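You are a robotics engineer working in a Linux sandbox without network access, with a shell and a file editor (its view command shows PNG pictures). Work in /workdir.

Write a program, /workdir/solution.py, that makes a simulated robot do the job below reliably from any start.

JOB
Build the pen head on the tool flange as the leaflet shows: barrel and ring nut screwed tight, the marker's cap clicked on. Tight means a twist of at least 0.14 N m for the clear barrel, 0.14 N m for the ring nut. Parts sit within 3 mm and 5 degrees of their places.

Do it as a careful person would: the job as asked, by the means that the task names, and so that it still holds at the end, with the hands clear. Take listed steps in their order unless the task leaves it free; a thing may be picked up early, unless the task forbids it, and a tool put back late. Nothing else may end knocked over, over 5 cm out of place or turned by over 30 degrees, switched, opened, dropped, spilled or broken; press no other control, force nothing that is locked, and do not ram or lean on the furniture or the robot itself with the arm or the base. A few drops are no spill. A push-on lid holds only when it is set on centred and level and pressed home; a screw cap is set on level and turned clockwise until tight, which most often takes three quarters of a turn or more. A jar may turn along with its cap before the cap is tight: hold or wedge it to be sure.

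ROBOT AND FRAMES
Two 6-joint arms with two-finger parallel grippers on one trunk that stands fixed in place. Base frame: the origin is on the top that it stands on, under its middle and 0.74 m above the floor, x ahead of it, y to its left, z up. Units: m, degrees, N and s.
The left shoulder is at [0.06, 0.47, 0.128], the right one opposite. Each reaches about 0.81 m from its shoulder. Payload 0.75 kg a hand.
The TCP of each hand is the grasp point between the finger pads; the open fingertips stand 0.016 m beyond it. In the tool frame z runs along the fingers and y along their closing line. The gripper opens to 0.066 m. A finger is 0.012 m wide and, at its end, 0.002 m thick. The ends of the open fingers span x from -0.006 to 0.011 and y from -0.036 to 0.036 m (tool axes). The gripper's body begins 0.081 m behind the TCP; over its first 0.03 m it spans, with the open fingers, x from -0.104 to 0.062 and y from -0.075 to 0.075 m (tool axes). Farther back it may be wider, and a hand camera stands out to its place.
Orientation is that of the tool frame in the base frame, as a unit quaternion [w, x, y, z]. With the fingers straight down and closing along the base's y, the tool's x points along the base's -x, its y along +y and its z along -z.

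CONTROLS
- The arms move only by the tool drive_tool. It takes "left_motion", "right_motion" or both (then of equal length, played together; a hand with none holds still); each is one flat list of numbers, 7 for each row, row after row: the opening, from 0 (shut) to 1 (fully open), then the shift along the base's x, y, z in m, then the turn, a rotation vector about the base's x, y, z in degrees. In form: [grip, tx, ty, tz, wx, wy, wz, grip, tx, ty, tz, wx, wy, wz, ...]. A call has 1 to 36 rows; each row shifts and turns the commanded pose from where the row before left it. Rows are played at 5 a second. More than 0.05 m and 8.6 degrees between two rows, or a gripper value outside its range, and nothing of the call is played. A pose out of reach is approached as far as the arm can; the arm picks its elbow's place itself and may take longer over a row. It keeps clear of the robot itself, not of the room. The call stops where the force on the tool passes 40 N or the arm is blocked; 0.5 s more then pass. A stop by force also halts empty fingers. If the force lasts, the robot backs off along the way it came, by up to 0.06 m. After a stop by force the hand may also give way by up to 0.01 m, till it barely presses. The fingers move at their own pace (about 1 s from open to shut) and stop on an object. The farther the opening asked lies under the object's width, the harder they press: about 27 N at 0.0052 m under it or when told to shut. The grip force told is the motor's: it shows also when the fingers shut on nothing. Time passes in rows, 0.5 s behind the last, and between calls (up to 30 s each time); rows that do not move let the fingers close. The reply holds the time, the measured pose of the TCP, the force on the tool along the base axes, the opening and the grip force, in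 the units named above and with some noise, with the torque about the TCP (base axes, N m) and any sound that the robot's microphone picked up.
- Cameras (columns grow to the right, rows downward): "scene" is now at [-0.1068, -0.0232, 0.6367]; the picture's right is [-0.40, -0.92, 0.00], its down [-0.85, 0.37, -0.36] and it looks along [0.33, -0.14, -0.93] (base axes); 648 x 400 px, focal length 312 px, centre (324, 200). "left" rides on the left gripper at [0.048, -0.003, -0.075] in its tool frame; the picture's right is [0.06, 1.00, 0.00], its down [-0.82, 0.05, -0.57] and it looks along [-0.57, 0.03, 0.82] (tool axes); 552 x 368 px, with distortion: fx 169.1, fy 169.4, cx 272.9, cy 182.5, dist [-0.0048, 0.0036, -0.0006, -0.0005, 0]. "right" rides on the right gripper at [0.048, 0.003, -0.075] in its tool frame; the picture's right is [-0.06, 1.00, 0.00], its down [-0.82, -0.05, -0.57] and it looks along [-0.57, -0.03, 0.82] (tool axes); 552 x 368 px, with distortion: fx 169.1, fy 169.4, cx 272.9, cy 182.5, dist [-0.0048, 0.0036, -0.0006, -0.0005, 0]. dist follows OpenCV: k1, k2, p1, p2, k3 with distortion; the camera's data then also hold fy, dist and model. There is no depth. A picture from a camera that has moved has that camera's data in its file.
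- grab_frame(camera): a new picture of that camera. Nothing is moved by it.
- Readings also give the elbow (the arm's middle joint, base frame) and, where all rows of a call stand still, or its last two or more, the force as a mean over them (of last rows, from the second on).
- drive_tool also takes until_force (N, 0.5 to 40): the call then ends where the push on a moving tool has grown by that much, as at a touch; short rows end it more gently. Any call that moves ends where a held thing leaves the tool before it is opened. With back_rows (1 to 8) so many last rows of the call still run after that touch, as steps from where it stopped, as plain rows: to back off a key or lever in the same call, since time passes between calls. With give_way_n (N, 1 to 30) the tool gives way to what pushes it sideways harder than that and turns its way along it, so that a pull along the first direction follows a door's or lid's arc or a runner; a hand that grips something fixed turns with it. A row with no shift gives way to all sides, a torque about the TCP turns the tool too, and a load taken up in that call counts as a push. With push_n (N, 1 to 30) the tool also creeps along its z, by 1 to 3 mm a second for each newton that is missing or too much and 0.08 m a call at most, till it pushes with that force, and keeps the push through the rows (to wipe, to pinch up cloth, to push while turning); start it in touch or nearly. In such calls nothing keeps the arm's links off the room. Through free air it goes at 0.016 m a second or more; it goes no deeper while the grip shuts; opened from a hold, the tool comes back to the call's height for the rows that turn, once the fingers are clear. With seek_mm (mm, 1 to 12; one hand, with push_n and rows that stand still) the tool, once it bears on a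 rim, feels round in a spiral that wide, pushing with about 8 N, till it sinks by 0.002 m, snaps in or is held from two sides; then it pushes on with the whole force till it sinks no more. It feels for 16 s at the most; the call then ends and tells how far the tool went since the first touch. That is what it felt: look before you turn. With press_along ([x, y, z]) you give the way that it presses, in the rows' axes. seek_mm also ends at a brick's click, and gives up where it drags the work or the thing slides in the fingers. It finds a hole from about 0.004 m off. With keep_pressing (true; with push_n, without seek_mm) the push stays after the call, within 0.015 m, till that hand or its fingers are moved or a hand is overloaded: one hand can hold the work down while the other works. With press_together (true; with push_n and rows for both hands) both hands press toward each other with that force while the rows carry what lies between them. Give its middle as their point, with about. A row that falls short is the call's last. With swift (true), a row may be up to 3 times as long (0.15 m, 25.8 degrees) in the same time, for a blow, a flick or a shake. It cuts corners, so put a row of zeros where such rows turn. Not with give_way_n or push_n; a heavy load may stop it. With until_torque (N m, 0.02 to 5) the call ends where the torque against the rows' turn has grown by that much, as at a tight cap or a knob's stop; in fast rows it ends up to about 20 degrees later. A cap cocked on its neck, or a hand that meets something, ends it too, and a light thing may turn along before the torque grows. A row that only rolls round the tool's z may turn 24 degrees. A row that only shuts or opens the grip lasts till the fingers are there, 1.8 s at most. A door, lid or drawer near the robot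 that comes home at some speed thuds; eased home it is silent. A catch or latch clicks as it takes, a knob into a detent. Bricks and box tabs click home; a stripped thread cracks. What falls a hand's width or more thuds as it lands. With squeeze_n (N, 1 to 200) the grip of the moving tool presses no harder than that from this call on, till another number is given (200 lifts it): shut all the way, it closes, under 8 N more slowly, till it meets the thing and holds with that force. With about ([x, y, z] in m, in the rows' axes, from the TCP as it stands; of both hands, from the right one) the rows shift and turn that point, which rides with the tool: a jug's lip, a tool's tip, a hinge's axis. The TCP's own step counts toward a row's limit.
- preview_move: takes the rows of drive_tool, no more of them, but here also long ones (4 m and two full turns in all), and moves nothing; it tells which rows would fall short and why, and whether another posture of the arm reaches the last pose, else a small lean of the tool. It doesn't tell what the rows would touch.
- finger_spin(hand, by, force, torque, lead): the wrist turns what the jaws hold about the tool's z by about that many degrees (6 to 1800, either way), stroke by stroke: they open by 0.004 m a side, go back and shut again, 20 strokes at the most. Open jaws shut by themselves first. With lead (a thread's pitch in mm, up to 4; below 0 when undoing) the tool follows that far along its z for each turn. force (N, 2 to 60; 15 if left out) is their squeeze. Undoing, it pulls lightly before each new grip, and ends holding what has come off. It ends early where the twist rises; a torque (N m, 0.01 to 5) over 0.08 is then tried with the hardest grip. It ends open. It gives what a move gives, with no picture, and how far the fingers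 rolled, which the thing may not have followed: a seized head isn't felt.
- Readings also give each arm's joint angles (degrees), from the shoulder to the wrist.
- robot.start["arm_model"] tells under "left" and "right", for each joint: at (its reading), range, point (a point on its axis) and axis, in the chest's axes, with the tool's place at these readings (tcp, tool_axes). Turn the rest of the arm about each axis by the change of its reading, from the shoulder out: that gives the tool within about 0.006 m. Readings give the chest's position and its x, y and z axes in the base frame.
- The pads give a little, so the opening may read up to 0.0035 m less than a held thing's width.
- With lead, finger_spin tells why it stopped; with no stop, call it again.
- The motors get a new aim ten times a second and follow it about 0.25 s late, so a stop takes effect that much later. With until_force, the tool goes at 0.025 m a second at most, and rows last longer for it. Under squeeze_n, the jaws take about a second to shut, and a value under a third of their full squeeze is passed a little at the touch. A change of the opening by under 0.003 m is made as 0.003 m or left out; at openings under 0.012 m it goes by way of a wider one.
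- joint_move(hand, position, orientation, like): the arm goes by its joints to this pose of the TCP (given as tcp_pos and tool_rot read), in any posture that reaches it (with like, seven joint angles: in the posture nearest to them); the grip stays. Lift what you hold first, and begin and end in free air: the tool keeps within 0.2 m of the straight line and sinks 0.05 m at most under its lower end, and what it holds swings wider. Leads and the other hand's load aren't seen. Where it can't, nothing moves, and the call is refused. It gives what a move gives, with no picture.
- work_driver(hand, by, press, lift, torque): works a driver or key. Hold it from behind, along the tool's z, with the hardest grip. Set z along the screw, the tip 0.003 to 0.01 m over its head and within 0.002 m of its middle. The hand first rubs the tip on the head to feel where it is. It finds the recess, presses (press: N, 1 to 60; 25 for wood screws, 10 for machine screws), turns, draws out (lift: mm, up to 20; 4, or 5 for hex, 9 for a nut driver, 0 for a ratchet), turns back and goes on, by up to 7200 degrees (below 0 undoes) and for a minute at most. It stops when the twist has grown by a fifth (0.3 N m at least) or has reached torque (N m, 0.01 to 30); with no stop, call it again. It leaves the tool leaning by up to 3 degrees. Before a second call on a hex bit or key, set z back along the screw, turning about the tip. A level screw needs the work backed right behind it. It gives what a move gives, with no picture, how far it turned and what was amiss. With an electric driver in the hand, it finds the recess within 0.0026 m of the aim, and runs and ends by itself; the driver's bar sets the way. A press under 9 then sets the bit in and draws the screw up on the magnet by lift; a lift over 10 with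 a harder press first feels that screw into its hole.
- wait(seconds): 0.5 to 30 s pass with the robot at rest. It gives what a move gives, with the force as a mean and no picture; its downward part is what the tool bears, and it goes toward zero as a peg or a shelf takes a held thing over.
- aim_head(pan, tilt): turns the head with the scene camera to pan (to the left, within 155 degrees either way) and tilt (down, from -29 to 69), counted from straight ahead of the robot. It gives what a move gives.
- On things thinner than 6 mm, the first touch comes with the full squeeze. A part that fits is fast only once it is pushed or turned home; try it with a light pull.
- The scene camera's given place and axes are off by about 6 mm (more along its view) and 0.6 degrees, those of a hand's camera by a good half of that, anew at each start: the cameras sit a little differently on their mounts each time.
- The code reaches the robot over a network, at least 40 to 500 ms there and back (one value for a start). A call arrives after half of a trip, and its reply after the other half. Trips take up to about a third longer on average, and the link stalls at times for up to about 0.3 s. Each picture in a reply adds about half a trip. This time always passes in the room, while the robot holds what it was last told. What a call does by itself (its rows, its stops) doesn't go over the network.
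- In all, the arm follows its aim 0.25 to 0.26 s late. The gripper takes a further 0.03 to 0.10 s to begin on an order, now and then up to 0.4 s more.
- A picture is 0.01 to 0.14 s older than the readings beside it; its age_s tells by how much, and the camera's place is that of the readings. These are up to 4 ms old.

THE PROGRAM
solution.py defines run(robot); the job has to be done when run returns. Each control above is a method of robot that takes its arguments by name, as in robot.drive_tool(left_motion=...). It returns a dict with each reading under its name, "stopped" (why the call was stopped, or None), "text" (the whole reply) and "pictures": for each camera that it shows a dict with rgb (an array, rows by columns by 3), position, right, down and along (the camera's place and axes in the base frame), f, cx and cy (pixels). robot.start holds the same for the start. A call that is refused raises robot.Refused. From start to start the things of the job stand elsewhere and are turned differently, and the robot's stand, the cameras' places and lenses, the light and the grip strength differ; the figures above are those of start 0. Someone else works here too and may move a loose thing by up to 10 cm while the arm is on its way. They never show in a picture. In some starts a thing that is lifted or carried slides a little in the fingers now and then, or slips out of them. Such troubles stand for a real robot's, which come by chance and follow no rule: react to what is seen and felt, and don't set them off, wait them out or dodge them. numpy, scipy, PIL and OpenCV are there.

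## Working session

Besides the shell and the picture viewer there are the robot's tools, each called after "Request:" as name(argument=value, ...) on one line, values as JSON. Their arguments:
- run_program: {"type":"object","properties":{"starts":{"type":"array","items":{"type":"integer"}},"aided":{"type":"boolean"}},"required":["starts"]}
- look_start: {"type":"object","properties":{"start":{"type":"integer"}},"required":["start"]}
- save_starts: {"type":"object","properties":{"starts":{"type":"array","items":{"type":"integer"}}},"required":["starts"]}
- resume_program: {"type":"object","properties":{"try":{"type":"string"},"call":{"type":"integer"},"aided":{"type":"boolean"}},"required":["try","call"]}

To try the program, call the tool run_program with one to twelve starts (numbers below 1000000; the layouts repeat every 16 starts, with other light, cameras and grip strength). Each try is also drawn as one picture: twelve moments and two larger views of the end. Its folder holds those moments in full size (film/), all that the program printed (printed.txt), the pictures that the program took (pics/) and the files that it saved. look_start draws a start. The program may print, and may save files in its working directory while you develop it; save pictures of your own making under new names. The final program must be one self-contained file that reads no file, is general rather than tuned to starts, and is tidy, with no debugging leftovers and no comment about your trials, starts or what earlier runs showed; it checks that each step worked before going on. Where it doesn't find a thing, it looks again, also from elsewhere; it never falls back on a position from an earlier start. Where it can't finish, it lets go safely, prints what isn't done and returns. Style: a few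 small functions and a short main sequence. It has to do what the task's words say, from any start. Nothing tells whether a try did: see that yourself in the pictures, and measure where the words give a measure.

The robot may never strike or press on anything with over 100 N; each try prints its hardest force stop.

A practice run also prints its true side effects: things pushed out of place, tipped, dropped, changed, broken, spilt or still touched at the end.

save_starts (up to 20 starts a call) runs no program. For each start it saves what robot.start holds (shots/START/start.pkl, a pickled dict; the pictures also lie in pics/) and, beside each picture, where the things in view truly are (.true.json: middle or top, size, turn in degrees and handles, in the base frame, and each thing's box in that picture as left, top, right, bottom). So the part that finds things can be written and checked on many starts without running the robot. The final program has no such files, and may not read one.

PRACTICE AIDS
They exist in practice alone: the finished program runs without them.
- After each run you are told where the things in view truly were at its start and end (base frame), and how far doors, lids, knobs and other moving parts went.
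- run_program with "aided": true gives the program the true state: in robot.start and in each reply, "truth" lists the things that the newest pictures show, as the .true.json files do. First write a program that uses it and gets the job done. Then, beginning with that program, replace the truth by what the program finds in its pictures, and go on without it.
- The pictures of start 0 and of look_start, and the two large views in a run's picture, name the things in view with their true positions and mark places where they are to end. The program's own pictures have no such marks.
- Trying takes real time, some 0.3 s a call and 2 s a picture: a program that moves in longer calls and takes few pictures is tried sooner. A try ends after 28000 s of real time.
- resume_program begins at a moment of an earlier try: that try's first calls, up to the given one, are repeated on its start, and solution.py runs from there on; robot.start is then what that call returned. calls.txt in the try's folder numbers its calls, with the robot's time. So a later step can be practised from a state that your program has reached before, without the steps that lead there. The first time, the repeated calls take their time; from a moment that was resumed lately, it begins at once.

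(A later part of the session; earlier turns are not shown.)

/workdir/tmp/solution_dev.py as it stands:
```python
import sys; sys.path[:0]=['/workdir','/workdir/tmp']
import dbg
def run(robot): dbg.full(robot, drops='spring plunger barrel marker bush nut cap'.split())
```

Request:
run_program(starts=[300,301,302,303,304,305,306,307,308,309,310,311])

```text
start 300: the program ran to its end; ended at 948 s after 699 calls; force stops 0; side effects: none; picture: runs/041_start300/film.png
truly, at the start (base frame, m): long spring middle [0.103, 0.12, 0.012], turned 70.0 degrees; brass plunger middle [-0.037, 0.196, 0.012], turned -159.0 degrees; purple ink marker middle [0.147, -0.2, 0.068], turned -90.0 degrees; guide bush middle [0.066, -0.181, 0.008], turned -101.0 degrees; clear barrel middle [0.074, 0.207, 0.017], turned 46.0 degrees; ring nut middle [0.022, -0.096, 0.01], turned 87.0 degrees; purple marker cap middle [0.148, -0.26, 0.057], turned -90.0 degrees; leaflet middle [0.339, -0.045, 0.133], turned -91.0 degrees
truly, at the end (base frame, m): long spring middle [0.117, -0.03, 0.044], turned 114.0 degrees; brass plunger middle [0.118, -0.03, 0.068], turned -78.0 degrees; purple ink marker middle [0.117, -0.03, 0.126], turned -152.0 degrees; clear barrel middle [0.117, -0.03, 0.072], turned -26.0 degrees; ring nut middle [0.117, -0.03, 0.125], turned 47.0 degrees; purple marker cap middle [0.118, -0.03, 0.179], turned -90.0 degrees; leaflet middle [0.339, -0.045, 0.133], turned -91.0 degrees; light switch rocker middle [0.435, -0.63, 0.403], turned to 7.0 degrees (shut -7.0, open 7.0)
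truly, parts that move: light switch rocker turns from -7 (shut) to 7 (open) degrees: 7 at the start, 7 to 7 on the way, 7 at the end
The pen head is built.

start 301: the program ran to its end; ended at 1037 s after 754 calls; force stops 0; side effects: none; picture: runs/041_start301/film.png
truly, at the start (base frame, m): long spring middle [0.011, 0.16, 0.012], turned -117.0 degrees; brass plunger middle [0.014, 0.115, 0.012], turned -52.0 degrees; purple ink marker middle [0.147, -0.2, 0.068], turned -90.0 degrees; guide bush middle [0.264, -0.279, 0.008], turned 2.0 degrees; clear barrel middle [0.095, -0.117, 0.017], turned 156.0 degrees; ring nut middle [0.155, 0.076, 0.01], turned -43.0 degrees; purple marker cap middle [0.148, -0.26, 0.057], turned -90.0 degrees; leaflet middle [0.322, -0.003, 0.133], turned -91.0 degrees
truly, at the end (base frame, m): long spring middle [0.117, -0.031, 0.044], turned -46.0 degrees; brass plunger middle [0.118, -0.03, 0.068], turned -22.0 degrees; purple ink marker middle [0.117, -0.03, 0.126], turned -131.0 degrees; clear barrel middle [0.117, -0.03, 0.072], turned -93.0 degrees; ring nut middle [0.117, -0.03, 0.125], turned -169.0 degrees; purple marker cap middle [0.119, -0.03, 0.179], turned -90.0 degrees; leaflet middle [0.322, -0.003, 0.133], turned -91.0 degrees; light switch rocker middle [0.435, -0.63, 0.403], turned to 7.0 degrees (shut -7.0, open 7.0)
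truly, parts that move: light switch rocker turns from -7 (shut) to 7 (open) degrees: 7 at the start, 7 to 7 on the way, 7 at the end
Setback: the bush is no longer where it was seen.
The pen head is built.

start 302: the program ran to its end; ended at 1048 s after 739 calls; force stops 0; side effects: none; picture: runs/041_start302/film.png
truly, at the start (base frame, m): long spring middle [0.105, -0.066, 0.012], turned 74.0 degrees; brass plunger middle [0.002, 0.33, 0.012], turned -180.0 degrees; purple ink marker middle [0.147, -0.15, 0.068], turned -90.0 degrees; guide bush middle [-0.023, -0.243, 0.008], turned -23.0 degrees; clear barrel middle [0.095, 0.154, 0.017], turned 130.0 degrees; ring nut middle [0.278, -0.219, 0.01], turned 47.0 degrees; purple marker cap middle [0.148, -0.21, 0.057], turned -90.0 degrees; leaflet middle [0.29, 0.067, 0.133], turned -90.0 degrees
truly, at the end (base frame, m): long spring middle [0.117, 0.019, 0.044], turned -6.0 degrees; brass plunger middle [0.117, 0.021, 0.068], turned -92.0 degrees; purple ink marker middle [0.117, 0.02, 0.126], turned -129.0 degrees; clear barrel middle [0.117, 0.02, 0.072], turned -2.0 degrees; ring nut middle [0.117, 0.02, 0.125], turned 128.0 degrees; purple marker cap middle [0.118, 0.02, 0.179], turned -89.0 degrees; leaflet middle [0.29, 0.067, 0.133], turned -90.0 degrees; light switch rocker middle [0.435, -0.58, 0.403], turned to 7.0 degrees (shut -7.0, open 7.0)
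truly, parts that move: light switch rocker turns from -7 (shut) to 7 (open) degrees: 7 at the start, 7 to 7 on the way, 7 at the end
The pen head is built.

start 303: the program ran to its end; ended at 1009 s after 672 calls; force stops 0; side effects: none; picture: runs/041_start303/film.png
truly, at the start (base frame, m): long spring middle [0.196, -0.14, 0.012], turned -148.0 degrees; brass plunger middle [0.042, 0.092, 0.012], turned 154.0 degrees; purple ink marker middle [0.147, -0.2, 0.068], turned -90.0 degrees; guide bush middle [0.103, -0.134, 0.008], turned -115.0 degrees; clear barrel middle [0.156, 0.187, 0.017], turned -65.0 degrees; ring nut middle [-0.002, -0.105, 0.01], turned 118.0 degrees; purple marker cap middle [0.148, -0.26, 0.057], turned -90.0 degrees; leaflet middle [0.348, -0.051, 0.133], turned -89.0 degrees
truly, at the end (base frame, m): long spring middle [0.117, -0.03, 0.044], turned -179.0 degrees; brass plunger middle [0.118, -0.03, 0.068], turned -152.0 degrees; purple ink marker middle [0.117, -0.03, 0.126], turned -132.0 degrees; clear barrel middle [0.117, -0.03, 0.072], turned 91.0 degrees; ring nut middle [0.117, -0.03, 0.125], turned -81.0 degrees; purple marker cap middle [0.118, -0.03, 0.179], turned -89.0 degrees; leaflet middle [0.348, -0.051, 0.133], turned -89.0 degrees; light switch rocker middle [0.435, -0.63, 0.403], turned to 7.0 degrees (shut -7.0, open 7.0)
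truly, parts that move: light switch rocker turns from -7 (shut) to 7 (open) degrees: 7 at the start, 7 to 7 on the way, 7 at the end
The pen head is built.

start 304: the program ran to its end; ended at 1113 s after 707 calls; force stops 0; side effects: none; picture: runs/041_start304/film.png
truly, at the start (base frame, m): long spring middle [0.098, 0.143, 0.012], turned 157.0 degrees; brass plunger middle [-0.004, 0.174, 0.012], turned -79.0 degrees; purple ink marker middle [0.147, -0.2, 0.068], turned -90.0 degrees; guide bush middle [0.03, -0.221, 0.008], turned 104.0 degrees; clear barrel middle [0.185, -0.08, 0.017], turned -49.0 degrees; ring nut middle [0.013, -0.129, 0.01], turned 75.0 degrees; purple marker cap middle [0.148, -0.26, 0.057], turned -90.0 degrees; leaflet middle [0.342, -0.027, 0.133], turned -91.0 degrees
truly, at the end (base frame, m): long spring middle [0.117, -0.029, 0.044], turned -153.0 degrees; brass plunger middle [0.118, -0.03, 0.068], turned -9.0 degrees; purple ink marker middle [0.117, -0.03, 0.126], turned -131.0 degrees; clear barrel middle [0.117, -0.03, 0.072], turned -16.0 degrees; ring nut middle [0.117, -0.03, 0.125], turned 35.0 degrees; purple marker cap middle [0.118, -0.03, 0.179], turned -90.0 degrees; leaflet middle [0.342, -0.027, 0.133], turned -91.0 degrees; light switch rocker middle [0.435, -0.63, 0.403], turned to 7.0 degrees (shut -7.0, open 7.0)
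truly, parts that move: light switch rocker turns from -7 (shut) to 7 (open) degrees: 7 at the start, 7 to 7 on the way, 7 at the end
The pen head is built.

start 305: the program ran to its end; ended at 1218 s after 691 calls; force stops 0; side effects: none; picture: runs/041_start305/film.png
truly, at the start (base frame, m): long spring middle [0.079, -0.071, 0.012], turned -80.0 degrees; brass plunger middle [0.139, 0.134, 0.012], turned 120.0 degrees; purple ink marker middle [0.147, -0.15, 0.068], turned -90.0 degrees; guide bush middle [0.005, -0.121, 0.008], turned 152.0 degrees; clear barrel middle [0.18, -0.063, 0.017], turned 93.0 degrees; ring nut middle [0.181, -0.323, 0.01], turned 21.0 degrees; purple marker cap middle [0.148, -0.21, 0.057], turned -90.0 degrees
truly, at the end (base frame, m): long spring middle [0.117, 0.02, 0.044], turned -149.0 degrees; brass plunger middle [0.118, 0.02, 0.068], turned 170.0 degrees; purple ink marker middle [0.117, 0.019, 0.126], turned -142.0 degrees; clear barrel middle [0.117, 0.02, 0.072], turned -95.0 degrees; ring nut middle [0.117, 0.02, 0.125], turned -163.0 degrees; purple marker cap middle [0.119, 0.019, 0.179], turned -90.0 degrees; leaflet middle [0.345, 0.057, 0.133], turned -91.0 degrees; light switch rocker middle [0.435, -0.58, 0.403], turned to 7.0 degrees (shut -7.0, open 7.0)
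truly, parts that move: light switch rocker turns from -7 (shut) to 7 (open) degrees: 7 at the start, 7 to 7 on the way, 7 at the end
The pen head is built.

start 306: the program ran to its end; ended at 1011 s after 693 calls; force stops 0; side effects: none; picture: runs/041_start306/film.png
truly, at the start (base frame, m): long spring middle [0.076, 0.318, 0.012], turned 145.0 degrees; brass plunger middle [0.147, 0.22, 0.012], turned -133.0 degrees; purple ink marker middle [0.147, -0.2, 0.068], turned -90.0 degrees; guide bush middle [0.068, -0.232, 0.008], turned -48.0 degrees; clear barrel middle [0.073, 0.184, 0.017], turned 60.0 degrees; ring nut middle [-0.007, -0.216, 0.01], turned -52.0 degrees; purple marker cap middle [0.148, -0.26, 0.057], turned -90.0 degrees; leaflet middle [0.31, -0.043, 0.133], turned -95.0 degrees
truly, at the end (base frame, m): long spring middle [0.117, -0.031, 0.044], turned -171.0 degrees; brass plunger middle [0.118, -0.029, 0.068], turned -123.0 degrees; purple ink marker middle [0.117, -0.03, 0.126], turned -147.0 degrees; clear barrel middle [0.117, -0.03, 0.072], turned -27.0 degrees; ring nut middle [0.117, -0.03, 0.125], turned 75.0 degrees; purple marker cap middle [0.119, -0.03, 0.179], turned -90.0 degrees; leaflet middle [0.31, -0.043, 0.133], turned -95.0 degrees; light switch rocker middle [0.435, -0.63, 0.403], turned to 7.0 degrees (shut -7.0, open 7.0)
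truly, parts that move: light switch rocker turns from -7 (shut) to 7 (open) degrees: 7 at the start, 7 to 7 on the way, 7 at the end
The pen head is built.

start 307: the program ran to its end; ended at 1267 s after 749 calls; force stops 0; side effects: none; picture: runs/041_start307/film.png
truly, at the start (base frame, m): long spring middle [0.165, 0.144, 0.012], turned -50.0 degrees; brass plunger middle [0.074, 0.177, 0.012], turned -16.0 degrees; purple ink marker middle [0.147, -0.2, 0.068], turned -90.0 degrees; guide bush middle [0.16, -0.13, 0.008], turned -134.0 degrees; clear barrel middle [0.057, -0.162, 0.017], turned -147.0 degrees; ring nut middle [-0.033, -0.19, 0.01], turned 11.0 degrees; purple marker cap middle [0.148, -0.26, 0.057], turned -90.0 degrees
truly, at the end (base frame, m): long spring middle [0.116, -0.03, 0.044], turned 14.0 degrees; brass plunger middle [0.117, -0.03, 0.068], turned 38.0 degrees; purple ink marker middle [0.117, -0.03, 0.126], turned -131.0 degrees; clear barrel middle [0.117, -0.03, 0.072], turned 157.0 degrees; ring nut middle [0.117, -0.03, 0.125], turned -69.0 degrees; purple marker cap middle [0.118, -0.03, 0.179], turned -91.0 degrees; leaflet middle [0.338, -0.03, 0.133], turned -90.0 degrees; light switch rocker middle [0.435, -0.63, 0.403], turned to 7.0 degrees (shut -7.0, open 7.0)
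truly, parts that move: light switch rocker turns from -7 (shut) to 7 (open) degrees: 7 at the start, 7 to 7 on the way, 7 at the end
Setback: the barrel slipped out of the fingers.
The pen head is built.

start 308: the program ran to its end; ended at 963 s after 693 calls; force stops 0; side effects: none; picture: runs/041_start308/film.png
truly, at the start (base frame, m): long spring middle [0.086, -0.136, 0.012], turned 104.0 degrees; brass plunger middle [0.139, 0.176, 0.012], turned 139.0 degrees; purple ink marker middle [0.147, -0.2, 0.068], turned -90.0 degrees; guide bush middle [0.062, -0.274, 0.008], turned -143.0 degrees; clear barrel middle [0.046, 0.136, 0.017], turned -32.0 degrees; ring nut middle [0.064, -0.189, 0.01], turned 105.0 degrees; purple marker cap middle [0.148, -0.26, 0.057], turned -90.0 degrees
truly, at the end (base frame, m): long spring middle [0.117, -0.03, 0.044], turned 7.0 degrees; brass plunger middle [0.117, -0.029, 0.068], turned 134.0 degrees; purple ink marker middle [0.117, -0.03, 0.126], turned -131.0 degrees; clear barrel middle [0.117, -0.03, 0.072], turned -75.0 degrees; ring nut middle [0.117, -0.03, 0.125], turned 30.0 degrees; purple marker cap middle [0.118, -0.03, 0.179], turned -89.0 degrees; leaflet middle [0.293, 0.011, 0.133], turned -85.0 degrees; light switch rocker middle [0.435, -0.63, 0.403], turned to 7.0 degrees (shut -7.0, open 7.0)
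truly, parts that move: light switch rocker turns from -7 (shut) to 7 (open) degrees: 7 at the start, 7 to 7 on the way, 7 at the end
The pen head is built.

start 309: the program ran to its end; ended at 1115 s after 704 calls; force stops 0; side effects: none; picture: runs/041_start309/film.png
truly, at the start (base frame, m): long spring middle [0.192, 0.109, 0.012], turned -17.0 degrees; brass plunger middle [0.039, 0.226, 0.012], turned 16.0 degrees; purple ink marker middle [0.147, -0.2, 0.068], turned -90.0 degrees; guide bush middle [0.198, -0.008, 0.008], turned -20.0 degrees; clear barrel middle [0.168, -0.094, 0.017], turned 17.0 degrees; ring nut middle [0.035, -0.188, 0.01], turned -69.0 degrees; purple marker cap middle [0.148, -0.26, 0.057], turned -90.0 degrees; leaflet middle [0.336, -0.04, 0.133], turned -91.0 degrees
truly, at the end (base frame, m): long spring middle [0.117, -0.029, 0.044], turned 22.0 degrees; brass plunger middle [0.117, -0.03, 0.068], turned 80.0 degrees; purple ink marker middle [0.117, -0.03, 0.126], turned -131.0 degrees; clear barrel middle [0.117, -0.03, 0.072], turned -83.0 degrees; ring nut middle [0.117, -0.03, 0.125], turned -129.0 degrees; purple marker cap middle [0.118, -0.03, 0.179], turned -90.0 degrees; leaflet middle [0.336, -0.04, 0.133], turned -91.0 degrees; light switch rocker middle [0.435, -0.63, 0.403], turned to 7.0 degrees (shut -7.0, open 7.0)
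truly, parts that move: light switch rocker turns from -7 (shut) to 7 (open) degrees: 7 at the start, 7 to 7 on the way, 7 at the end
The pen head is built.

start 310: the program ran to its end; ended at 1002 s after 721 calls; force stops 0; side effects: none; picture: runs/041_start310/film.png
truly, at the start (base frame, m): long spring middle [0.054, 0.278, 0.012], turned 118.0 degrees; brass plunger middle [-0.056, 0.161, 0.012], turned 116.0 degrees; purple ink marker middle [0.147, -0.15, 0.068], turned -90.0 degrees; guide bush middle [0.013, -0.188, 0.008], turned -97.0 degrees; clear barrel middle [0.105, 0.093, 0.017], turned -8.0 degrees; ring nut middle [-0.014, -0.103, 0.01], turned -130.0 degrees; purple marker cap middle [0.148, -0.21, 0.057], turned -90.0 degrees; leaflet middle [0.312, -0.103, 0.133], turned -92.0 degrees
truly, at the end (base frame, m): long spring middle [0.117, 0.019, 0.044], turned -175.0 degrees; brass plunger middle [0.117, 0.02, 0.068], turned -153.0 degrees; purple ink marker middle [0.117, 0.02, 0.126], turned -140.0 degrees; clear barrel middle [0.117, 0.02, 0.072], turned 102.0 degrees; ring nut middle [0.117, 0.02, 0.125], turned -43.0 degrees; purple marker cap middle [0.119, 0.02, 0.179], turned -90.0 degrees; leaflet middle [0.312, -0.103, 0.133], turned -92.0 degrees; light switch rocker middle [0.435, -0.58, 0.403], turned to 7.0 degrees (shut -7.0, open 7.0)
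truly, parts that move: light switch rocker turns from -7 (shut) to 7 (open) degrees: 7 at the start, 7 to 7 on the way, 7 at the end
The pen head is built.

start 311: the program ran to its end; ended at 1171 s after 771 calls; force stops 0; side effects: none; picture: runs/041_start311/film.png
truly, at the start (base frame, m): long spring middle [0.19, -0.111, 0.012], turned 101.0 degrees; brass plunger middle [-0.045, -0.203, 0.012], turned -53.0 degrees; purple ink marker middle [0.147, -0.2, 0.068], turned -90.0 degrees; guide bush middle [0.164, 0.051, 0.008], turned 138.0 degrees; clear barrel middle [0.036, 0.162, 0.017], turned -52.0 degrees; ring nut middle [0.003, -0.125, 0.01], turned 60.0 degrees; purple marker cap middle [0.148, -0.26, 0.057], turned -90.0 degrees; leaflet middle [0.323, -0.016, 0.133], turned -90.0 degrees
truly, at the end (base frame, m): long spring middle [0.117, -0.03, 0.044], turned 37.0 degrees; brass plunger middle [0.117, -0.03, 0.068], turned -133.0 degrees; purple ink marker middle [0.118, -0.03, 0.126], turned -132.0 degrees; clear barrel middle [0.117, -0.03, 0.072], turned 82.0 degrees; ring nut middle [0.117, -0.03, 0.125], turned -10.0 degrees; purple marker cap middle [0.119, -0.03, 0.179], turned -90.0 degrees; leaflet middle [0.323, -0.016, 0.133], turned -90.0 degrees; light switch rocker middle [0.435, -0.63, 0.403], turned to 7.0 degrees (shut -7.0, open 7.0)
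truly, parts that move: light switch rocker turns from -7 (shut) to 7 (open) degrees: 7 at the start, 7 to 7 on the way, 7 at the end
Setback: the nut is no longer where it was seen.
The pen head is built.
```

```bash
cd /workdir && cp solution.py old/solution_041.py && ls runs/041_start307 && cat runs/041_start307/printed.txt
```

```text
calls.txt
film
film.png
pics
printed.txt
solution.py
Setback: the barrel slipped out of the fingers.
The pen head is built.
```

View /workdir/runs/041_start307/film.png

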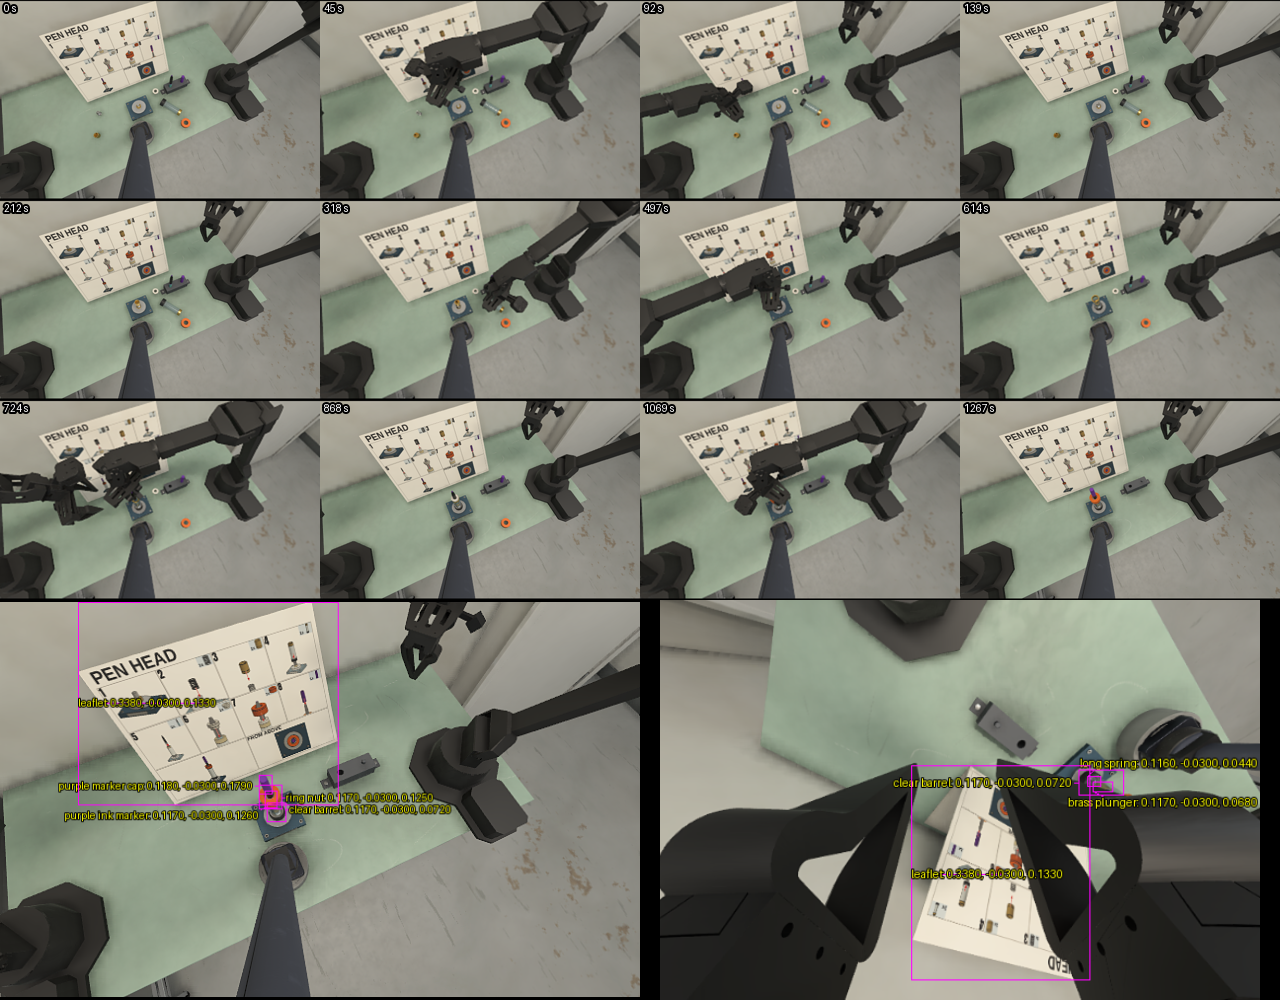

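```bash
cd /workdir; ls runs/041_start307/pics | head -60 | tr '\n' ' '
```

```text
000_left.json 000_left.png 000_right.json 000_right.png 000_scene.json 000_scene.png 008_scene.json 008_scene.png 010_left.json 010_left.png 013_left.json 013_left.png 016_left.json 016_left.png 018_left.json 018_left.png 021_left.json 021_left.png 024_left.json 024_left.png 029_right.json 029_right.png 032_right.json 032_right.png 034_right.json 034_right.png 037_right.json 037_right.png 039_right.json 039_right.png 042_right.json 042_right.png 046_scene.json 046_scene.png 051_left.json 051_left.png 057_left.json 057_left.png 106_scene.json 106_scene.png 111_left.json 111_left.png 116_left.json 116_left.png 135_left.json 135_left.png 136_right.json 136_right.png 141_left.json 141_left.png 142_right.json 142_right.png 155_left.json 155_left.png 156_right.json 156_right.png 162_scene.json 162_scene.png 166_right.json 166_right.png 
```

```bash
cd /workdir && python3 -c "
import cv2,numpy as np
ims=[]
for r in ('041_start300','041_start302','041_start307','041_start310'):
    im=cv2.imread(f'runs/{r}/pics/008_scene.png')
    ims.append(cv2.resize(im[0:230,60:400],None,fx=2.2,fy=2.2,interpolation=cv2.INTER_CUBIC))
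cv2.imwrite('tmp/m.png',np.vstack([np.hstack(ims[:2]),np.hstack(ims[2:])]))
"; ls tmp | grep -i leaf
```

```text
(no output)
```

View /workdir/tmp/m.png

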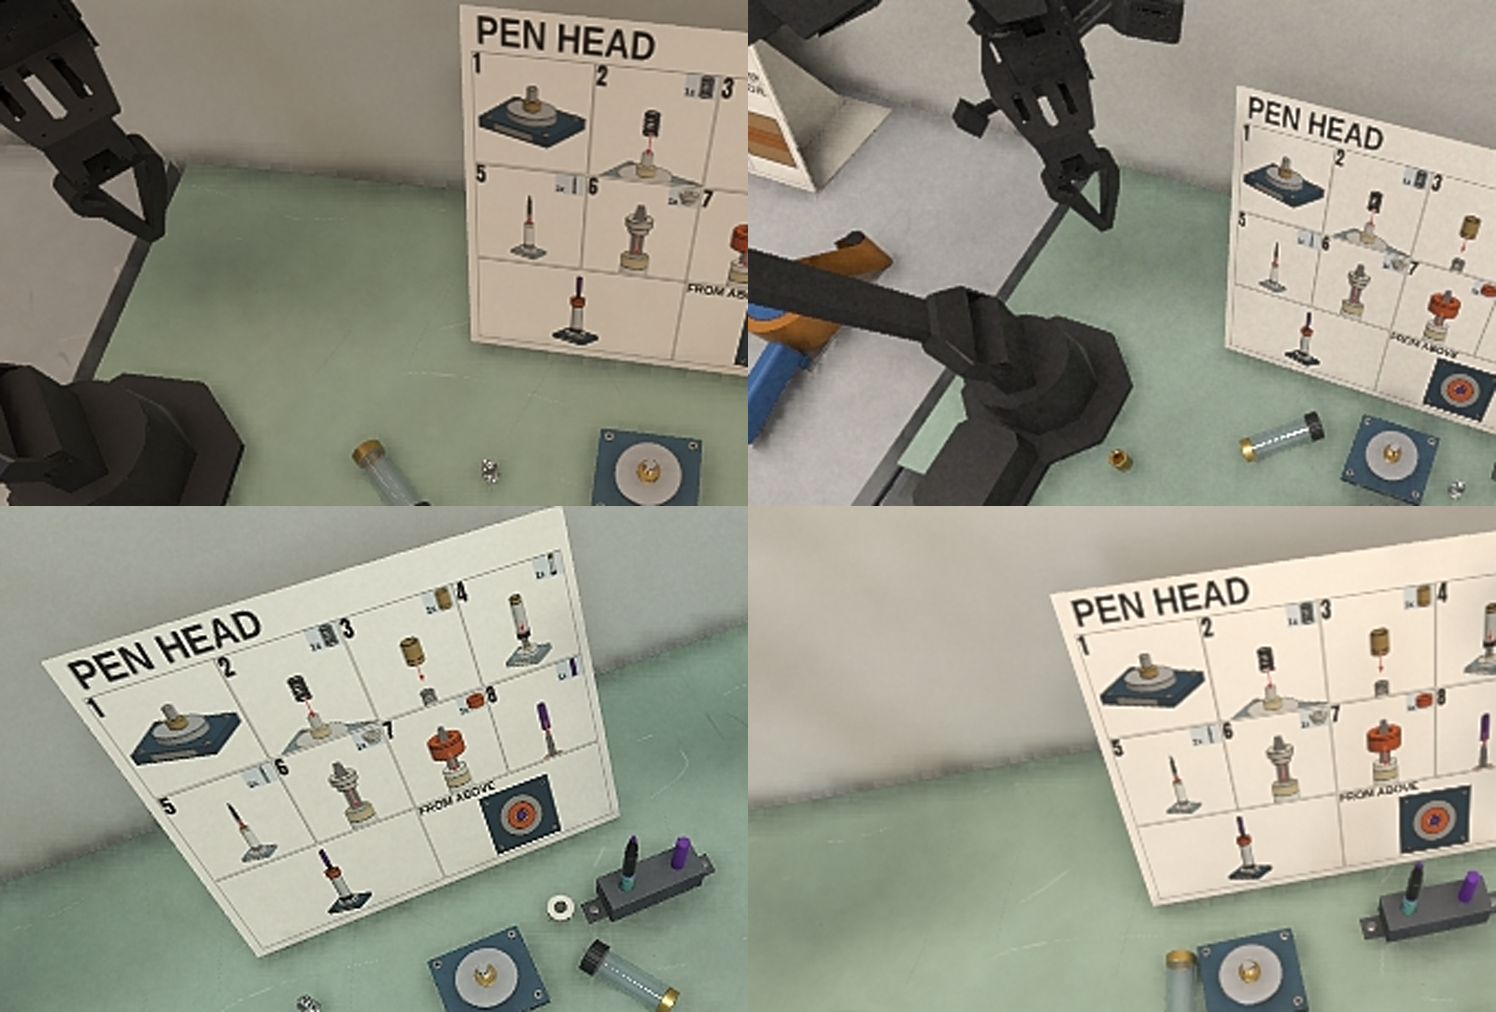

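```bash
cd /workdir && cat tmp/slips.py && python3 tmp/slips.py '02[4-9]_*' '03[2-9]_*' 2>&1 | tail -30; grep -n -i -E "left the tool|thud" runs/041_start307/calls.txt | cut -c1-250 | head
```

```text
import sys,glob,pickle,os,numpy as np
sys.path[:0]=['/workdir']; import pen
np.set_printoptions(suppress=True,precision=0)
n=0
for d in sorted(sum([glob.glob('runs/'+g) for g in sys.argv[1:]],[])):
    if not os.path.exists(d+'/out.txt'): continue
    T=open(d+'/out.txt').read()
    if 'DROP' in T or 'survey' not in T: continue
    n+=1
    for l in T.split('\n'):
        if 'PRINT' in l and 'slipped' in l:
            L=pickle.load(open(d+'/log.pkl','rb')); c=int(l[1:l.index(']')]); name=l.split('the ')[1].split()[0]; k,a,r,tag=L['calls'][c-1]
            h='left' if 'left_motion' in a else 'right'; rows=np.reshape(a[h+'_motion'],(-1,7))
            t=[x for p in L['pics'] if p['call']>c for x in (p['truth'] or []) if ('ink' if name=='marker' else name) in x['name']][:1]
            print(d[5:],c,name,tag,len(rows),'rows',rows[:,1:4].sum(0)*1000,(r['stopped'] or '')[11:17],'at',np.array(r[h+'_tcp_pos'])*1000,'->',t and (np.array(t[0]['centre'])*1000,t[0]['tilt']))
print(n,'runs')
026_start1 109 plunger set_in 5 rows [-0. -0. 67.] row 5  at [146. 141. 140.] -> (array([39., 58., 11.]), 90)
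026_start1 193 plunger put_down 20 rows [-40.  -6. -11.] row 14 at [ 87. 259.  65.] -> (array([108., 292.,  11.]), 90)
026_start1 453 plunger set_in 11 rows [ 108. -239.   27.] row 7  at [ 86. 110.  92.] -> (array([ 20., 163.,  11.]), 90)
026_start9 437 bush set_in 11 rows [ -17. -268.   -6.] row 11 at [120. -25. 235.] -> (array([117., -30., 122.]), 0)
027_start11 406 bush put_down 16 rows [  37. -168.  -11.] row 9  at [  -0. -186.   73.] -> (array([  -6., -157.,   13.]), 64)
027_start14 170 barrel pick 3 rows [ 2. -1. 12.] row 3  at [ 99. 149.  49.] -> (array([ 95., 157.,  17.]), 92)
029_start21 101 plunger pick 20 rows [50. 40. 90.] row 7  at [ 53. 239. 109.] -> (array([ 36., 276.,  11.]), 90)
039_start103 104 plunger set_in 5 rows [ 0. -0. 67.] row 1  at [ -47. -199.   82.] -> (array([ -17., -192.,   11.]), 90)
039_start107 115 plunger set_in 13 rows [  72. -290.   29.] row 4  at [ 71. 161.  85.] -> (array([ 57., 221.,  12.]), 0)
28 runs
```

```bash
cd /workdir && sed "s/drops='.*'.split()/drops='plunger barrel bush'.split()/" tmp/solution_dev.py > solution.py && cat solution.py
```

```text
import sys; sys.path[:0]=['/workdir','/workdir/tmp']
import dbg
def run(robot): dbg.full(robot, drops='plunger barrel bush'.split())
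```

Request:
run_program(starts=[212,213,214,215,216,217,218,219,220,221,222,223], aided=true)

```text
start 212: the program ran to its end; ended at 1515 s after 917 calls; force stops 0; side effects: none; picture: runs/042_start212/film.png
truly, at the start (base frame, m): long spring middle [0.086, -0.136, 0.012], turned 104.0 degrees; brass plunger middle [0.139, 0.176, 0.012], turned 139.0 degrees; purple ink marker middle [0.147, -0.2, 0.068], turned -90.0 degrees; guide bush middle [0.062, -0.274, 0.008], turned -143.0 degrees; clear barrel middle [0.046, 0.136, 0.017], turned -32.0 degrees; ring nut middle [0.064, -0.189, 0.01], turned 105.0 degrees; purple marker cap middle [0.148, -0.26, 0.057], turned -90.0 degrees; leaflet middle [0.293, 0.011, 0.133], turned -85.0 degrees
truly, at the end (base frame, m): long spring middle [0.117, -0.03, 0.044], turned 53.0 degrees; brass plunger middle [0.116, -0.032, 0.068], turned 128.0 degrees; purple ink marker middle [0.147, -0.2, 0.068], turned -90.0 degrees; guide bush middle [0.062, -0.274, 0.008], turned -143.0 degrees; clear barrel middle [0.184, -0.029, 0.017], turned -174.0 degrees; ring nut middle [0.064, -0.189, 0.01], turned 105.0 degrees; purple marker cap middle [0.148, -0.26, 0.057], turned -90.0 degrees; leaflet middle [0.293, 0.011, 0.133], turned -85.0 degrees
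truly, parts that move: light switch rocker turns from -7 (shut) to 7 (open) degrees: 7 at the start, 7 to 7 on the way, 7 at the end
Not fitted: barrel, marker, bush, nut, cap

start 213: the program ran to its end; ended at 1221 s after 813 calls; force stops 0; side effects: none; picture: runs/042_start213/film.png
truly, at the start (base frame, m): long spring middle [0.192, 0.109, 0.012], turned -17.0 degrees; brass plunger middle [0.039, 0.226, 0.012], turned 16.0 degrees; purple ink marker middle [0.147, -0.2, 0.068], turned -90.0 degrees; guide bush middle [0.198, -0.008, 0.008], turned -20.0 degrees; clear barrel middle [0.168, -0.094, 0.017], turned 17.0 degrees; ring nut middle [0.035, -0.188, 0.01], turned -69.0 degrees; purple marker cap middle [0.148, -0.26, 0.057], turned -90.0 degrees; leaflet middle [0.336, -0.04, 0.133], turned -91.0 degrees
truly, at the end (base frame, m): long spring middle [0.117, -0.031, 0.044], turned 11.0 degrees; brass plunger middle [0.117, -0.029, 0.068], turned 85.0 degrees; purple ink marker middle [0.117, -0.03, 0.126], turned -132.0 degrees; clear barrel middle [0.117, -0.03, 0.072], turned -1.0 degrees; ring nut middle [0.117, -0.03, 0.125], turned -138.0 degrees; purple marker cap middle [0.118, -0.03, 0.179], turned -88.0 degrees; leaflet middle [0.336, -0.04, 0.133], turned -91.0 degrees; light switch rocker middle [0.435, -0.63, 0.403], turned to 7.0 degrees (shut -7.0, open 7.0)
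truly, parts that move: light switch rocker turns from -7 (shut) to 7 (open) degrees: 7 at the start, 7 to 7 on the way, 7 at the end
The pen head is built.

start 214: the program ran to its end; ended at 1254 s after 909 calls; force stops 0; side effects: ph plunger on the floor; picture: runs/042_start214/film.png
truly, at the start (base frame, m): long spring middle [0.054, 0.278, 0.012], turned 118.0 degrees; brass plunger middle [-0.056, 0.161, 0.012], turned 116.0 degrees; purple ink marker middle [0.147, -0.15, 0.068], turned -90.0 degrees; guide bush middle [0.013, -0.188, 0.008], turned -97.0 degrees; clear barrel middle [0.105, 0.093, 0.017], turned -8.0 degrees; ring nut middle [-0.014, -0.103, 0.01], turned -130.0 degrees; purple marker cap middle [0.148, -0.21, 0.057], turned -90.0 degrees; leaflet middle [0.312, -0.102, 0.133], turned -91.0 degrees
truly, at the end (base frame, m): long spring middle [0.117, 0.019, 0.044], turned -173.0 degrees; purple ink marker middle [0.147, -0.15, 0.068], turned -90.0 degrees; guide bush middle [0.013, -0.188, 0.008], turned -97.0 degrees; clear barrel middle [0.095, 0.087, 0.017], turned -88.0 degrees; ring nut middle [-0.014, -0.103, 0.01], turned -130.0 degrees; purple marker cap middle [0.148, -0.21, 0.057], turned -90.0 degrees; leaflet middle [0.312, -0.102, 0.133], turned -91.0 degrees
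truly, parts that move: light switch rocker turns from -7 (shut) to 7 (open) degrees: 7 at the start, 7 to 7 on the way, 7 at the end
Not fitted: plunger, barrel, marker, bush, nut, cap

start 215: the program ran to its end; ended at 1852 s after 1142 calls; force stops 0; side effects: none; picture: runs/042_start215/film.png
truly, at the start (base frame, m): long spring middle [0.19, -0.111, 0.012], turned 101.0 degrees; brass plunger middle [-0.045, -0.203, 0.012], turned -53.0 degrees; purple ink marker middle [0.147, -0.2, 0.068], turned -90.0 degrees; guide bush middle [0.164, 0.051, 0.008], turned 138.0 degrees; clear barrel middle [0.036, 0.162, 0.017], turned -52.0 degrees; ring nut middle [0.003, -0.125, 0.01], turned 60.0 degrees; purple marker cap middle [0.148, -0.26, 0.057], turned -90.0 degrees; leaflet middle [0.323, -0.016, 0.133], turned -90.0 degrees
truly, at the end (base frame, m): long spring middle [0.117, -0.03, 0.044], turned 31.0 degrees; brass plunger middle [0.117, -0.03, 0.068], turned 105.0 degrees; purple ink marker middle [0.117, -0.03, 0.126], turned -168.0 degrees; guide bush middle [0.117, -0.03, 0.122], turned -163.0 degrees; clear barrel middle [0.117, -0.03, 0.072], turned 13.0 degrees; ring nut middle [0.117, -0.03, 0.125], turned 0.0 degrees; purple marker cap middle [0.118, -0.031, 0.179], turned -119.0 degrees; leaflet middle [0.323, -0.016, 0.133], turned -90.0 degrees
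truly, parts that move: light switch rocker turns from -7 (shut) to 7 (open) degrees: 7 at the start, 7 to 7 on the way, 7 at the end
The pen head is built.

start 216: the program ran to its end; ended at 1469 s after 904 calls; force stops 0; side effects: none; picture: runs/042_start216/film.png
truly, at the start (base frame, m): long spring middle [0.077, -0.105, 0.012], turned 62.0 degrees; brass plunger middle [-0.033, 0.165, 0.012], turned 55.0 degrees; purple ink marker middle [0.147, -0.15, 0.068], turned -90.0 degrees; guide bush middle [0.189, -0.186, 0.008], turned -14.0 degrees; clear barrel middle [0.19, 0.008, 0.017], turned -97.0 degrees; ring nut middle [0.185, 0.135, 0.01], turned 21.0 degrees; purple marker cap middle [0.148, -0.21, 0.057], turned -90.0 degrees; leaflet middle [0.344, 0.049, 0.133], turned -92.0 degrees
truly, at the end (base frame, m): long spring middle [0.117, 0.02, 0.044], turned -7.0 degrees; brass plunger middle [0.117, 0.02, 0.068], turned -118.0 degrees; purple ink marker middle [0.117, 0.02, 0.126], turned -134.0 degrees; clear barrel middle [0.117, 0.02, 0.072], turned 77.0 degrees; ring nut middle [0.117, 0.02, 0.125], turned 61.0 degrees; purple marker cap middle [0.118, 0.021, 0.179], turned -89.0 degrees; light switch rocker middle [0.435, -0.58, 0.403], turned to 7.0 degrees (shut -7.0, open 7.0); leaflet middle [0.344, 0.049, 0.133], turned -92.0 degrees
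truly, parts that move: light switch rocker turns from -7 (shut) to 7 (open) degrees: 7 at the start, 7 to 7 on the way, 7 at the end
The pen head is built.

start 217: the program ran to its end; ended at 1438 s after 1230 calls; force stops 0; side effects: none; picture: runs/042_start217/film.png
truly, at the start (base frame, m): long spring middle [0.135, 0.184, 0.012], turned -130.0 degrees; brass plunger middle [0.088, 0.107, 0.012], turned 111.0 degrees; purple ink marker middle [0.147, -0.2, 0.068], turned -90.0 degrees; guide bush middle [0.158, 0.081, 0.008], turned 36.0 degrees; clear barrel middle [0.088, -0.15, 0.017], turned -65.0 degrees; ring nut middle [0.108, -0.358, 0.01], turned 6.0 degrees; purple marker cap middle [0.148, -0.26, 0.057], turned -90.0 degrees
truly, at the end (base frame, m): long spring middle [0.117, -0.031, 0.044], turned -99.0 degrees; brass plunger middle [0.118, -0.03, 0.068], turned 168.0 degrees; purple ink marker middle [0.117, -0.03, 0.126], turned -131.0 degrees; clear barrel middle [0.117, -0.03, 0.072], turned 8.0 degrees; ring nut middle [0.117, -0.03, 0.125], turned -66.0 degrees; purple marker cap middle [0.118, -0.03, 0.179], turned -90.0 degrees; leaflet middle [0.348, -0.01, 0.133], turned -89.0 degrees; light switch rocker middle [0.435, -0.63, 0.403], turned to 7.0 degrees (shut -7.0, open 7.0)
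truly, parts that move: light switch rocker turns from -7 (shut) to 7 (open) degrees: 7 at the start, 7 to 7 on the way, 7 at the end
The pen head is built.

start 218: the program ran to its end; ended at 1338 s after 860 calls; force stops 0; side effects: none; picture: runs/042_start218/film.png
truly, at the start (base frame, m): long spring middle [0.033, 0.201, 0.012], turned -143.0 degrees; brass plunger middle [0.081, -0.203, 0.012], turned 161.0 degrees; purple ink marker middle [0.147, -0.2, 0.068], turned -90.0 degrees; guide bush middle [0.205, 0.042, 0.008], turned -88.0 degrees; clear barrel middle [0.105, 0.096, 0.017], turned -65.0 degrees; ring nut middle [0.205, -0.326, 0.01], turned -41.0 degrees; purple marker cap middle [0.148, -0.26, 0.057], turned -90.0 degrees; leaflet middle [0.345, -0.027, 0.133], turned -91.0 degrees
truly, at the end (base frame, m): long spring middle [0.117, -0.03, 0.044], turned -83.0 degrees; brass plunger middle [0.117, -0.03, 0.068], turned 5.0 degrees; purple ink marker middle [0.117, -0.03, 0.126], turned -130.0 degrees; clear barrel middle [0.117, -0.03, 0.072], turned 75.0 degrees; ring nut middle [0.117, -0.03, 0.125], turned -51.0 degrees; purple marker cap middle [0.119, -0.03, 0.179], turned -90.0 degrees; leaflet middle [0.345, -0.027, 0.133], turned -91.0 degrees; light switch rocker middle [0.435, -0.63, 0.403], turned to 7.0 degrees (shut -7.0, open 7.0)
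truly, parts that move: light switch rocker turns from -7 (shut) to 7 (open) degrees: 7 at the start, 7 to 7 on the way, 7 at the end
The pen head is built.

start 219: the program ran to its end; ended at 1357 s after 784 calls; force stops 0; side effects: none; picture: runs/042_start219/film.png
truly, at the start (base frame, m): long spring middle [0.023, 0.102, 0.012], turned 55.0 degrees; brass plunger middle [0.049, 0.261, 0.012], turned -1.0 degrees; purple ink marker middle [0.147, -0.2, 0.068], turned -90.0 degrees; guide bush middle [-0.028, -0.084, 0.008], turned -31.0 degrees; clear barrel middle [0.111, 0.109, 0.017], turned 160.0 degrees; ring nut middle [0.052, -0.167, 0.01], turned 40.0 degrees; purple marker cap middle [0.148, -0.26, 0.057], turned -90.0 degrees; leaflet middle [0.339, -0.085, 0.133], turned -91.0 degrees
truly, at the end (base frame, m): long spring middle [0.117, -0.029, 0.044], turned 93.0 degrees; brass plunger middle [0.071, -0.199, 0.011], turned -5.0 degrees; purple ink marker middle [0.147, -0.2, 0.068], turned -90.0 degrees; guide bush middle [-0.028, -0.084, 0.008], turned -31.0 degrees; clear barrel middle [0.197, -0.077, 0.023], turned 62.0 degrees; ring nut middle [0.046, -0.172, 0.01], turned 35.0 degrees; purple marker cap middle [0.148, -0.26, 0.057], turned -90.0 degrees; leaflet middle [0.339, -0.085, 0.133], turned -91.0 degrees
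truly, parts that move: light switch rocker turns from -7 (shut) to 7 (open) degrees: 7 at the start, 7 to 7 on the way, 7 at the end
Not fitted: barrel, marker, bush, nut, cap

start 220: the program ran to its end; ended at 1441 s after 968 calls; force stops 0; side effects: none; picture: runs/042_start220/film.png
truly, at the start (base frame, m): long spring middle [0.103, 0.12, 0.012], turned 70.0 degrees; brass plunger middle [-0.037, 0.196, 0.012], turned -159.0 degrees; purple ink marker middle [0.147, -0.2, 0.068], turned -90.0 degrees; guide bush middle [0.066, -0.181, 0.008], turned -101.0 degrees; clear barrel middle [0.074, 0.207, 0.017], turned 46.0 degrees; ring nut middle [0.022, -0.096, 0.01], turned 87.0 degrees; purple marker cap middle [0.148, -0.26, 0.057], turned -90.0 degrees; leaflet middle [0.339, -0.045, 0.133], turned -91.0 degrees
truly, at the end (base frame, m): long spring middle [0.117, -0.03, 0.044], turned 118.0 degrees; brass plunger middle [0.118, -0.03, 0.068], turned 39.0 degrees; purple ink marker middle [0.117, -0.03, 0.126], turned -132.0 degrees; clear barrel middle [0.117, -0.03, 0.072], turned 24.0 degrees; ring nut middle [0.117, -0.03, 0.125], turned 47.0 degrees; purple marker cap middle [0.118, -0.03, 0.179], turned -90.0 degrees; leaflet middle [0.339, -0.045, 0.133], turned -91.0 degrees; light switch rocker middle [0.435, -0.63, 0.403], turned to 7.0 degrees (shut -7.0, open 7.0)
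truly, parts that move: light switch rocker turns from -7 (shut) to 7 (open) degrees: 7 at the start, 7 to 7 on the way, 7 at the end
The pen head is built.

start 221: the program ran to its end; ended at 1611 s after 1110 calls; force stops 0; side effects: none; picture: runs/042_start221/film.png
truly, at the start (base frame, m): long spring middle [0.011, 0.16, 0.012], turned -117.0 degrees; brass plunger middle [0.014, 0.115, 0.012], turned -52.0 degrees; purple ink marker middle [0.147, -0.2, 0.068], turned -90.0 degrees; guide bush middle [0.264, -0.279, 0.008], turned 2.0 degrees; clear barrel middle [0.095, -0.117, 0.017], turned 156.0 degrees; ring nut middle [0.155, 0.076, 0.01], turned -43.0 degrees; purple marker cap middle [0.148, -0.26, 0.057], turned -90.0 degrees; leaflet middle [0.322, -0.003, 0.133], turned -91.0 degrees
truly, at the end (base frame, m): brass plunger middle [0.117, -0.029, 0.068], turned -116.0 degrees; purple ink marker middle [0.147, -0.2, 0.068], turned -90.0 degrees; guide bush middle [0.264, -0.279, 0.008], turned 2.0 degrees; clear barrel middle [0.059, 0.125, 0.05], turned 66.0 degrees; ring nut middle [0.155, 0.076, 0.01], turned -43.0 degrees; purple marker cap middle [0.148, -0.26, 0.057], turned -90.0 degrees; leaflet middle [0.322, -0.003, 0.133], turned -91.0 degrees
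truly, parts that move: light switch rocker turns from -7 (shut) to 7 (open) degrees: 7 at the start, 7 to 7 on the way, 7 at the end
Stopped: the left hand cannot reach [0.07 0.14 0.27].
Not fitted: barrel, marker, bush, nut, cap

start 222: the program ran to its end; ended at 1123 s after 727 calls; force stops 0; side effects: none; picture: runs/042_start222/film.png
truly, at the start (base frame, m): long spring middle [0.105, -0.066, 0.012], turned 74.0 degrees; brass plunger middle [0.002, 0.33, 0.012], turned -180.0 degrees; purple ink marker middle [0.147, -0.15, 0.068], turned -90.0 degrees; guide bush middle [-0.023, -0.243, 0.008], turned -23.0 degrees; clear barrel middle [0.095, 0.154, 0.017], turned 130.0 degrees; ring nut middle [0.278, -0.219, 0.01], turned 47.0 degrees; purple marker cap middle [0.148, -0.21, 0.057], turned -90.0 degrees; leaflet middle [0.29, 0.067, 0.133], turned -90.0 degrees
truly, at the end (base frame, m): long spring middle [0.116, 0.02, 0.044], turned -22.0 degrees; brass plunger middle [0.118, 0.02, 0.068], turned -91.0 degrees; purple ink marker middle [0.117, 0.02, 0.126], turned -130.0 degrees; clear barrel middle [0.117, 0.02, 0.072], turned -2.0 degrees; ring nut middle [0.117, 0.02, 0.125], turned 127.0 degrees; purple marker cap middle [0.118, 0.02, 0.179], turned -90.0 degrees; leaflet middle [0.29, 0.067, 0.133], turned -90.0 degrees; light switch rocker middle [0.435, -0.58, 0.403], turned to 7.0 degrees (shut -7.0, open 7.0)
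truly, parts that move: light switch rocker turns from -7 (shut) to 7 (open) degrees: 7 at the start, 7 to 7 on the way, 7 at the end
The pen head is built.

start 223: the program ran to its end; ended at 1296 s after 790 calls; force stops 0; side effects: none; picture: runs/042_start223/film.png
truly, at the start (base frame, m): long spring middle [0.196, -0.14, 0.012], turned -148.0 degrees; brass plunger middle [0.042, 0.092, 0.012], turned 154.0 degrees; purple ink marker middle [0.147, -0.2, 0.068], turned -90.0 degrees; guide bush middle [0.103, -0.133, 0.008], turned -115.0 degrees; clear barrel middle [0.156, 0.187, 0.017], turned -65.0 degrees; ring nut middle [-0.002, -0.105, 0.01], turned 118.0 degrees; purple marker cap middle [0.148, -0.26, 0.057], turned -90.0 degrees; leaflet middle [0.348, -0.051, 0.133], turned -89.0 degrees
truly, at the end (base frame, m): long spring middle [0.117, -0.03, 0.044], turned 177.0 degrees; brass plunger middle [0.118, -0.03, 0.068], turned -156.0 degrees; purple ink marker middle [0.117, -0.03, 0.126], turned -130.0 degrees; clear barrel middle [0.117, -0.03, 0.072], turned 91.0 degrees; ring nut middle [0.117, -0.03, 0.125], turned -80.0 degrees; purple marker cap middle [0.118, -0.03, 0.179], turned -90.0 degrees; leaflet middle [0.348, -0.051, 0.133], turned -89.0 degrees; light switch rocker middle [0.435, -0.63, 0.403], turned to 7.0 degrees (shut -7.0, open 7.0)
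truly, parts that move: light switch rocker turns from -7 (shut) to 7 (open) degrees: 7 at the start, 7 to 7 on the way, 7 at the end
The pen head is built.
```

```bash
cd /workdir && cp old/solution_041.py solution.py && python3 tmp/ds.py '042_*' 12
```

```text
042_start212 FAILED [917] END real 1439s cpu 451s
    @100 plunger [168, 226, 12] t180: PUTx3; HAN;
    @373 barrel [184, -29, 17] t92: no room to take x3; SEA; no room to take ; SEA; is no longer where it was ; SEA; is not where it was seen; SEA; is not where it was seen; SEA; is no longer where it was ; SEA;
042_start213 BUILT [813] END real 946s cpu 125s
     is no longer where it was ; HAN;
    @188 barrel [167, -96, 17] t92: HAN;
    @497 bush [136, -95, 8] t0: 
042_start214 FAILED [909] END real 1016s cpu 175s
    @113 plunger [-1300, 471, -729] t90: SEA; is not where it was seen; SEA; is not where it was seen; SEA; is not where it was seen; SEA; is not where it was seen; SEA; is not where it was seen; SEA; is not where it was seen;
042_start215 BUILT [1142] END real 1256s cpu 193s
    @113 plunger [8, -140, 32] t0: does not sit right; PUT; HAN;
    @360 barrel [182, 142, 17] t92: HAN;
    @635 bush [158, 282, 8] t180: cannot be made out; fingers missed ; PUT;
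042_start216 BUILT [904] END real 1076s cpu 136s
    @102 plunger [89, 205, 11] t90: PUTx3; HAN;
042_start217 BUILT [1230] END real 1221s cpu 198s
     is no longer where it was ; HAN;
    @440 bush [159, 43, 8] t180: fingers missed ; PUT; is not where it was seen; PUTx3;
042_start218 BUILT [860] END real 994s cpu 130s
    @115 plunger [94, -200, 12] t0: PUT; HAN;
    @518 bush [222, 46, 8] t0: 
042_start219 FAILED [784] END real 1308s cpu 362s
     HAN;
    @171 barrel [197, -77, 23] t100: is no longer where it was x2; is not where it was seenx2; SEA; is no longer where it was ; SEA; is not where it was seen; SEA; is not where it was seen; SEA; is not where it was seen; SEA; is not where it was seen;
042_start220 BUILT [968] END real 1085s cpu 145s
    @133 plunger [128, 253, 11] t90: PUTx2; HAN;
    @619 bush [110, -172, 8] t180: PUT;
042_start221 FAILED [1110] END real 1297s cpu 291s
     is no longer where it was ; PUT;
    @215 plunger [-10, 170, 12] t180: PUTx2;
    @412 barrel [95, -119, 16] t92: HAN;
    @476 barrel [203, 121, 17] t92: HAN; fingers missed ; HAN; has left its place; PUTx4; SEA; is not where it was seen; SEA; is no longer where it was ; SEA; is no longer where it was ; SEA;
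042_start222 BUILT [727] END real 815s cpu 95s
     is no longer where it was ; HAN;
    @429 bush [83, -243, 8] t0: 
042_start223 BUILT [790] END real 907s cpu 105s
     HAN;
    @420 bush [99, -124, 13] t64: PUT;
```

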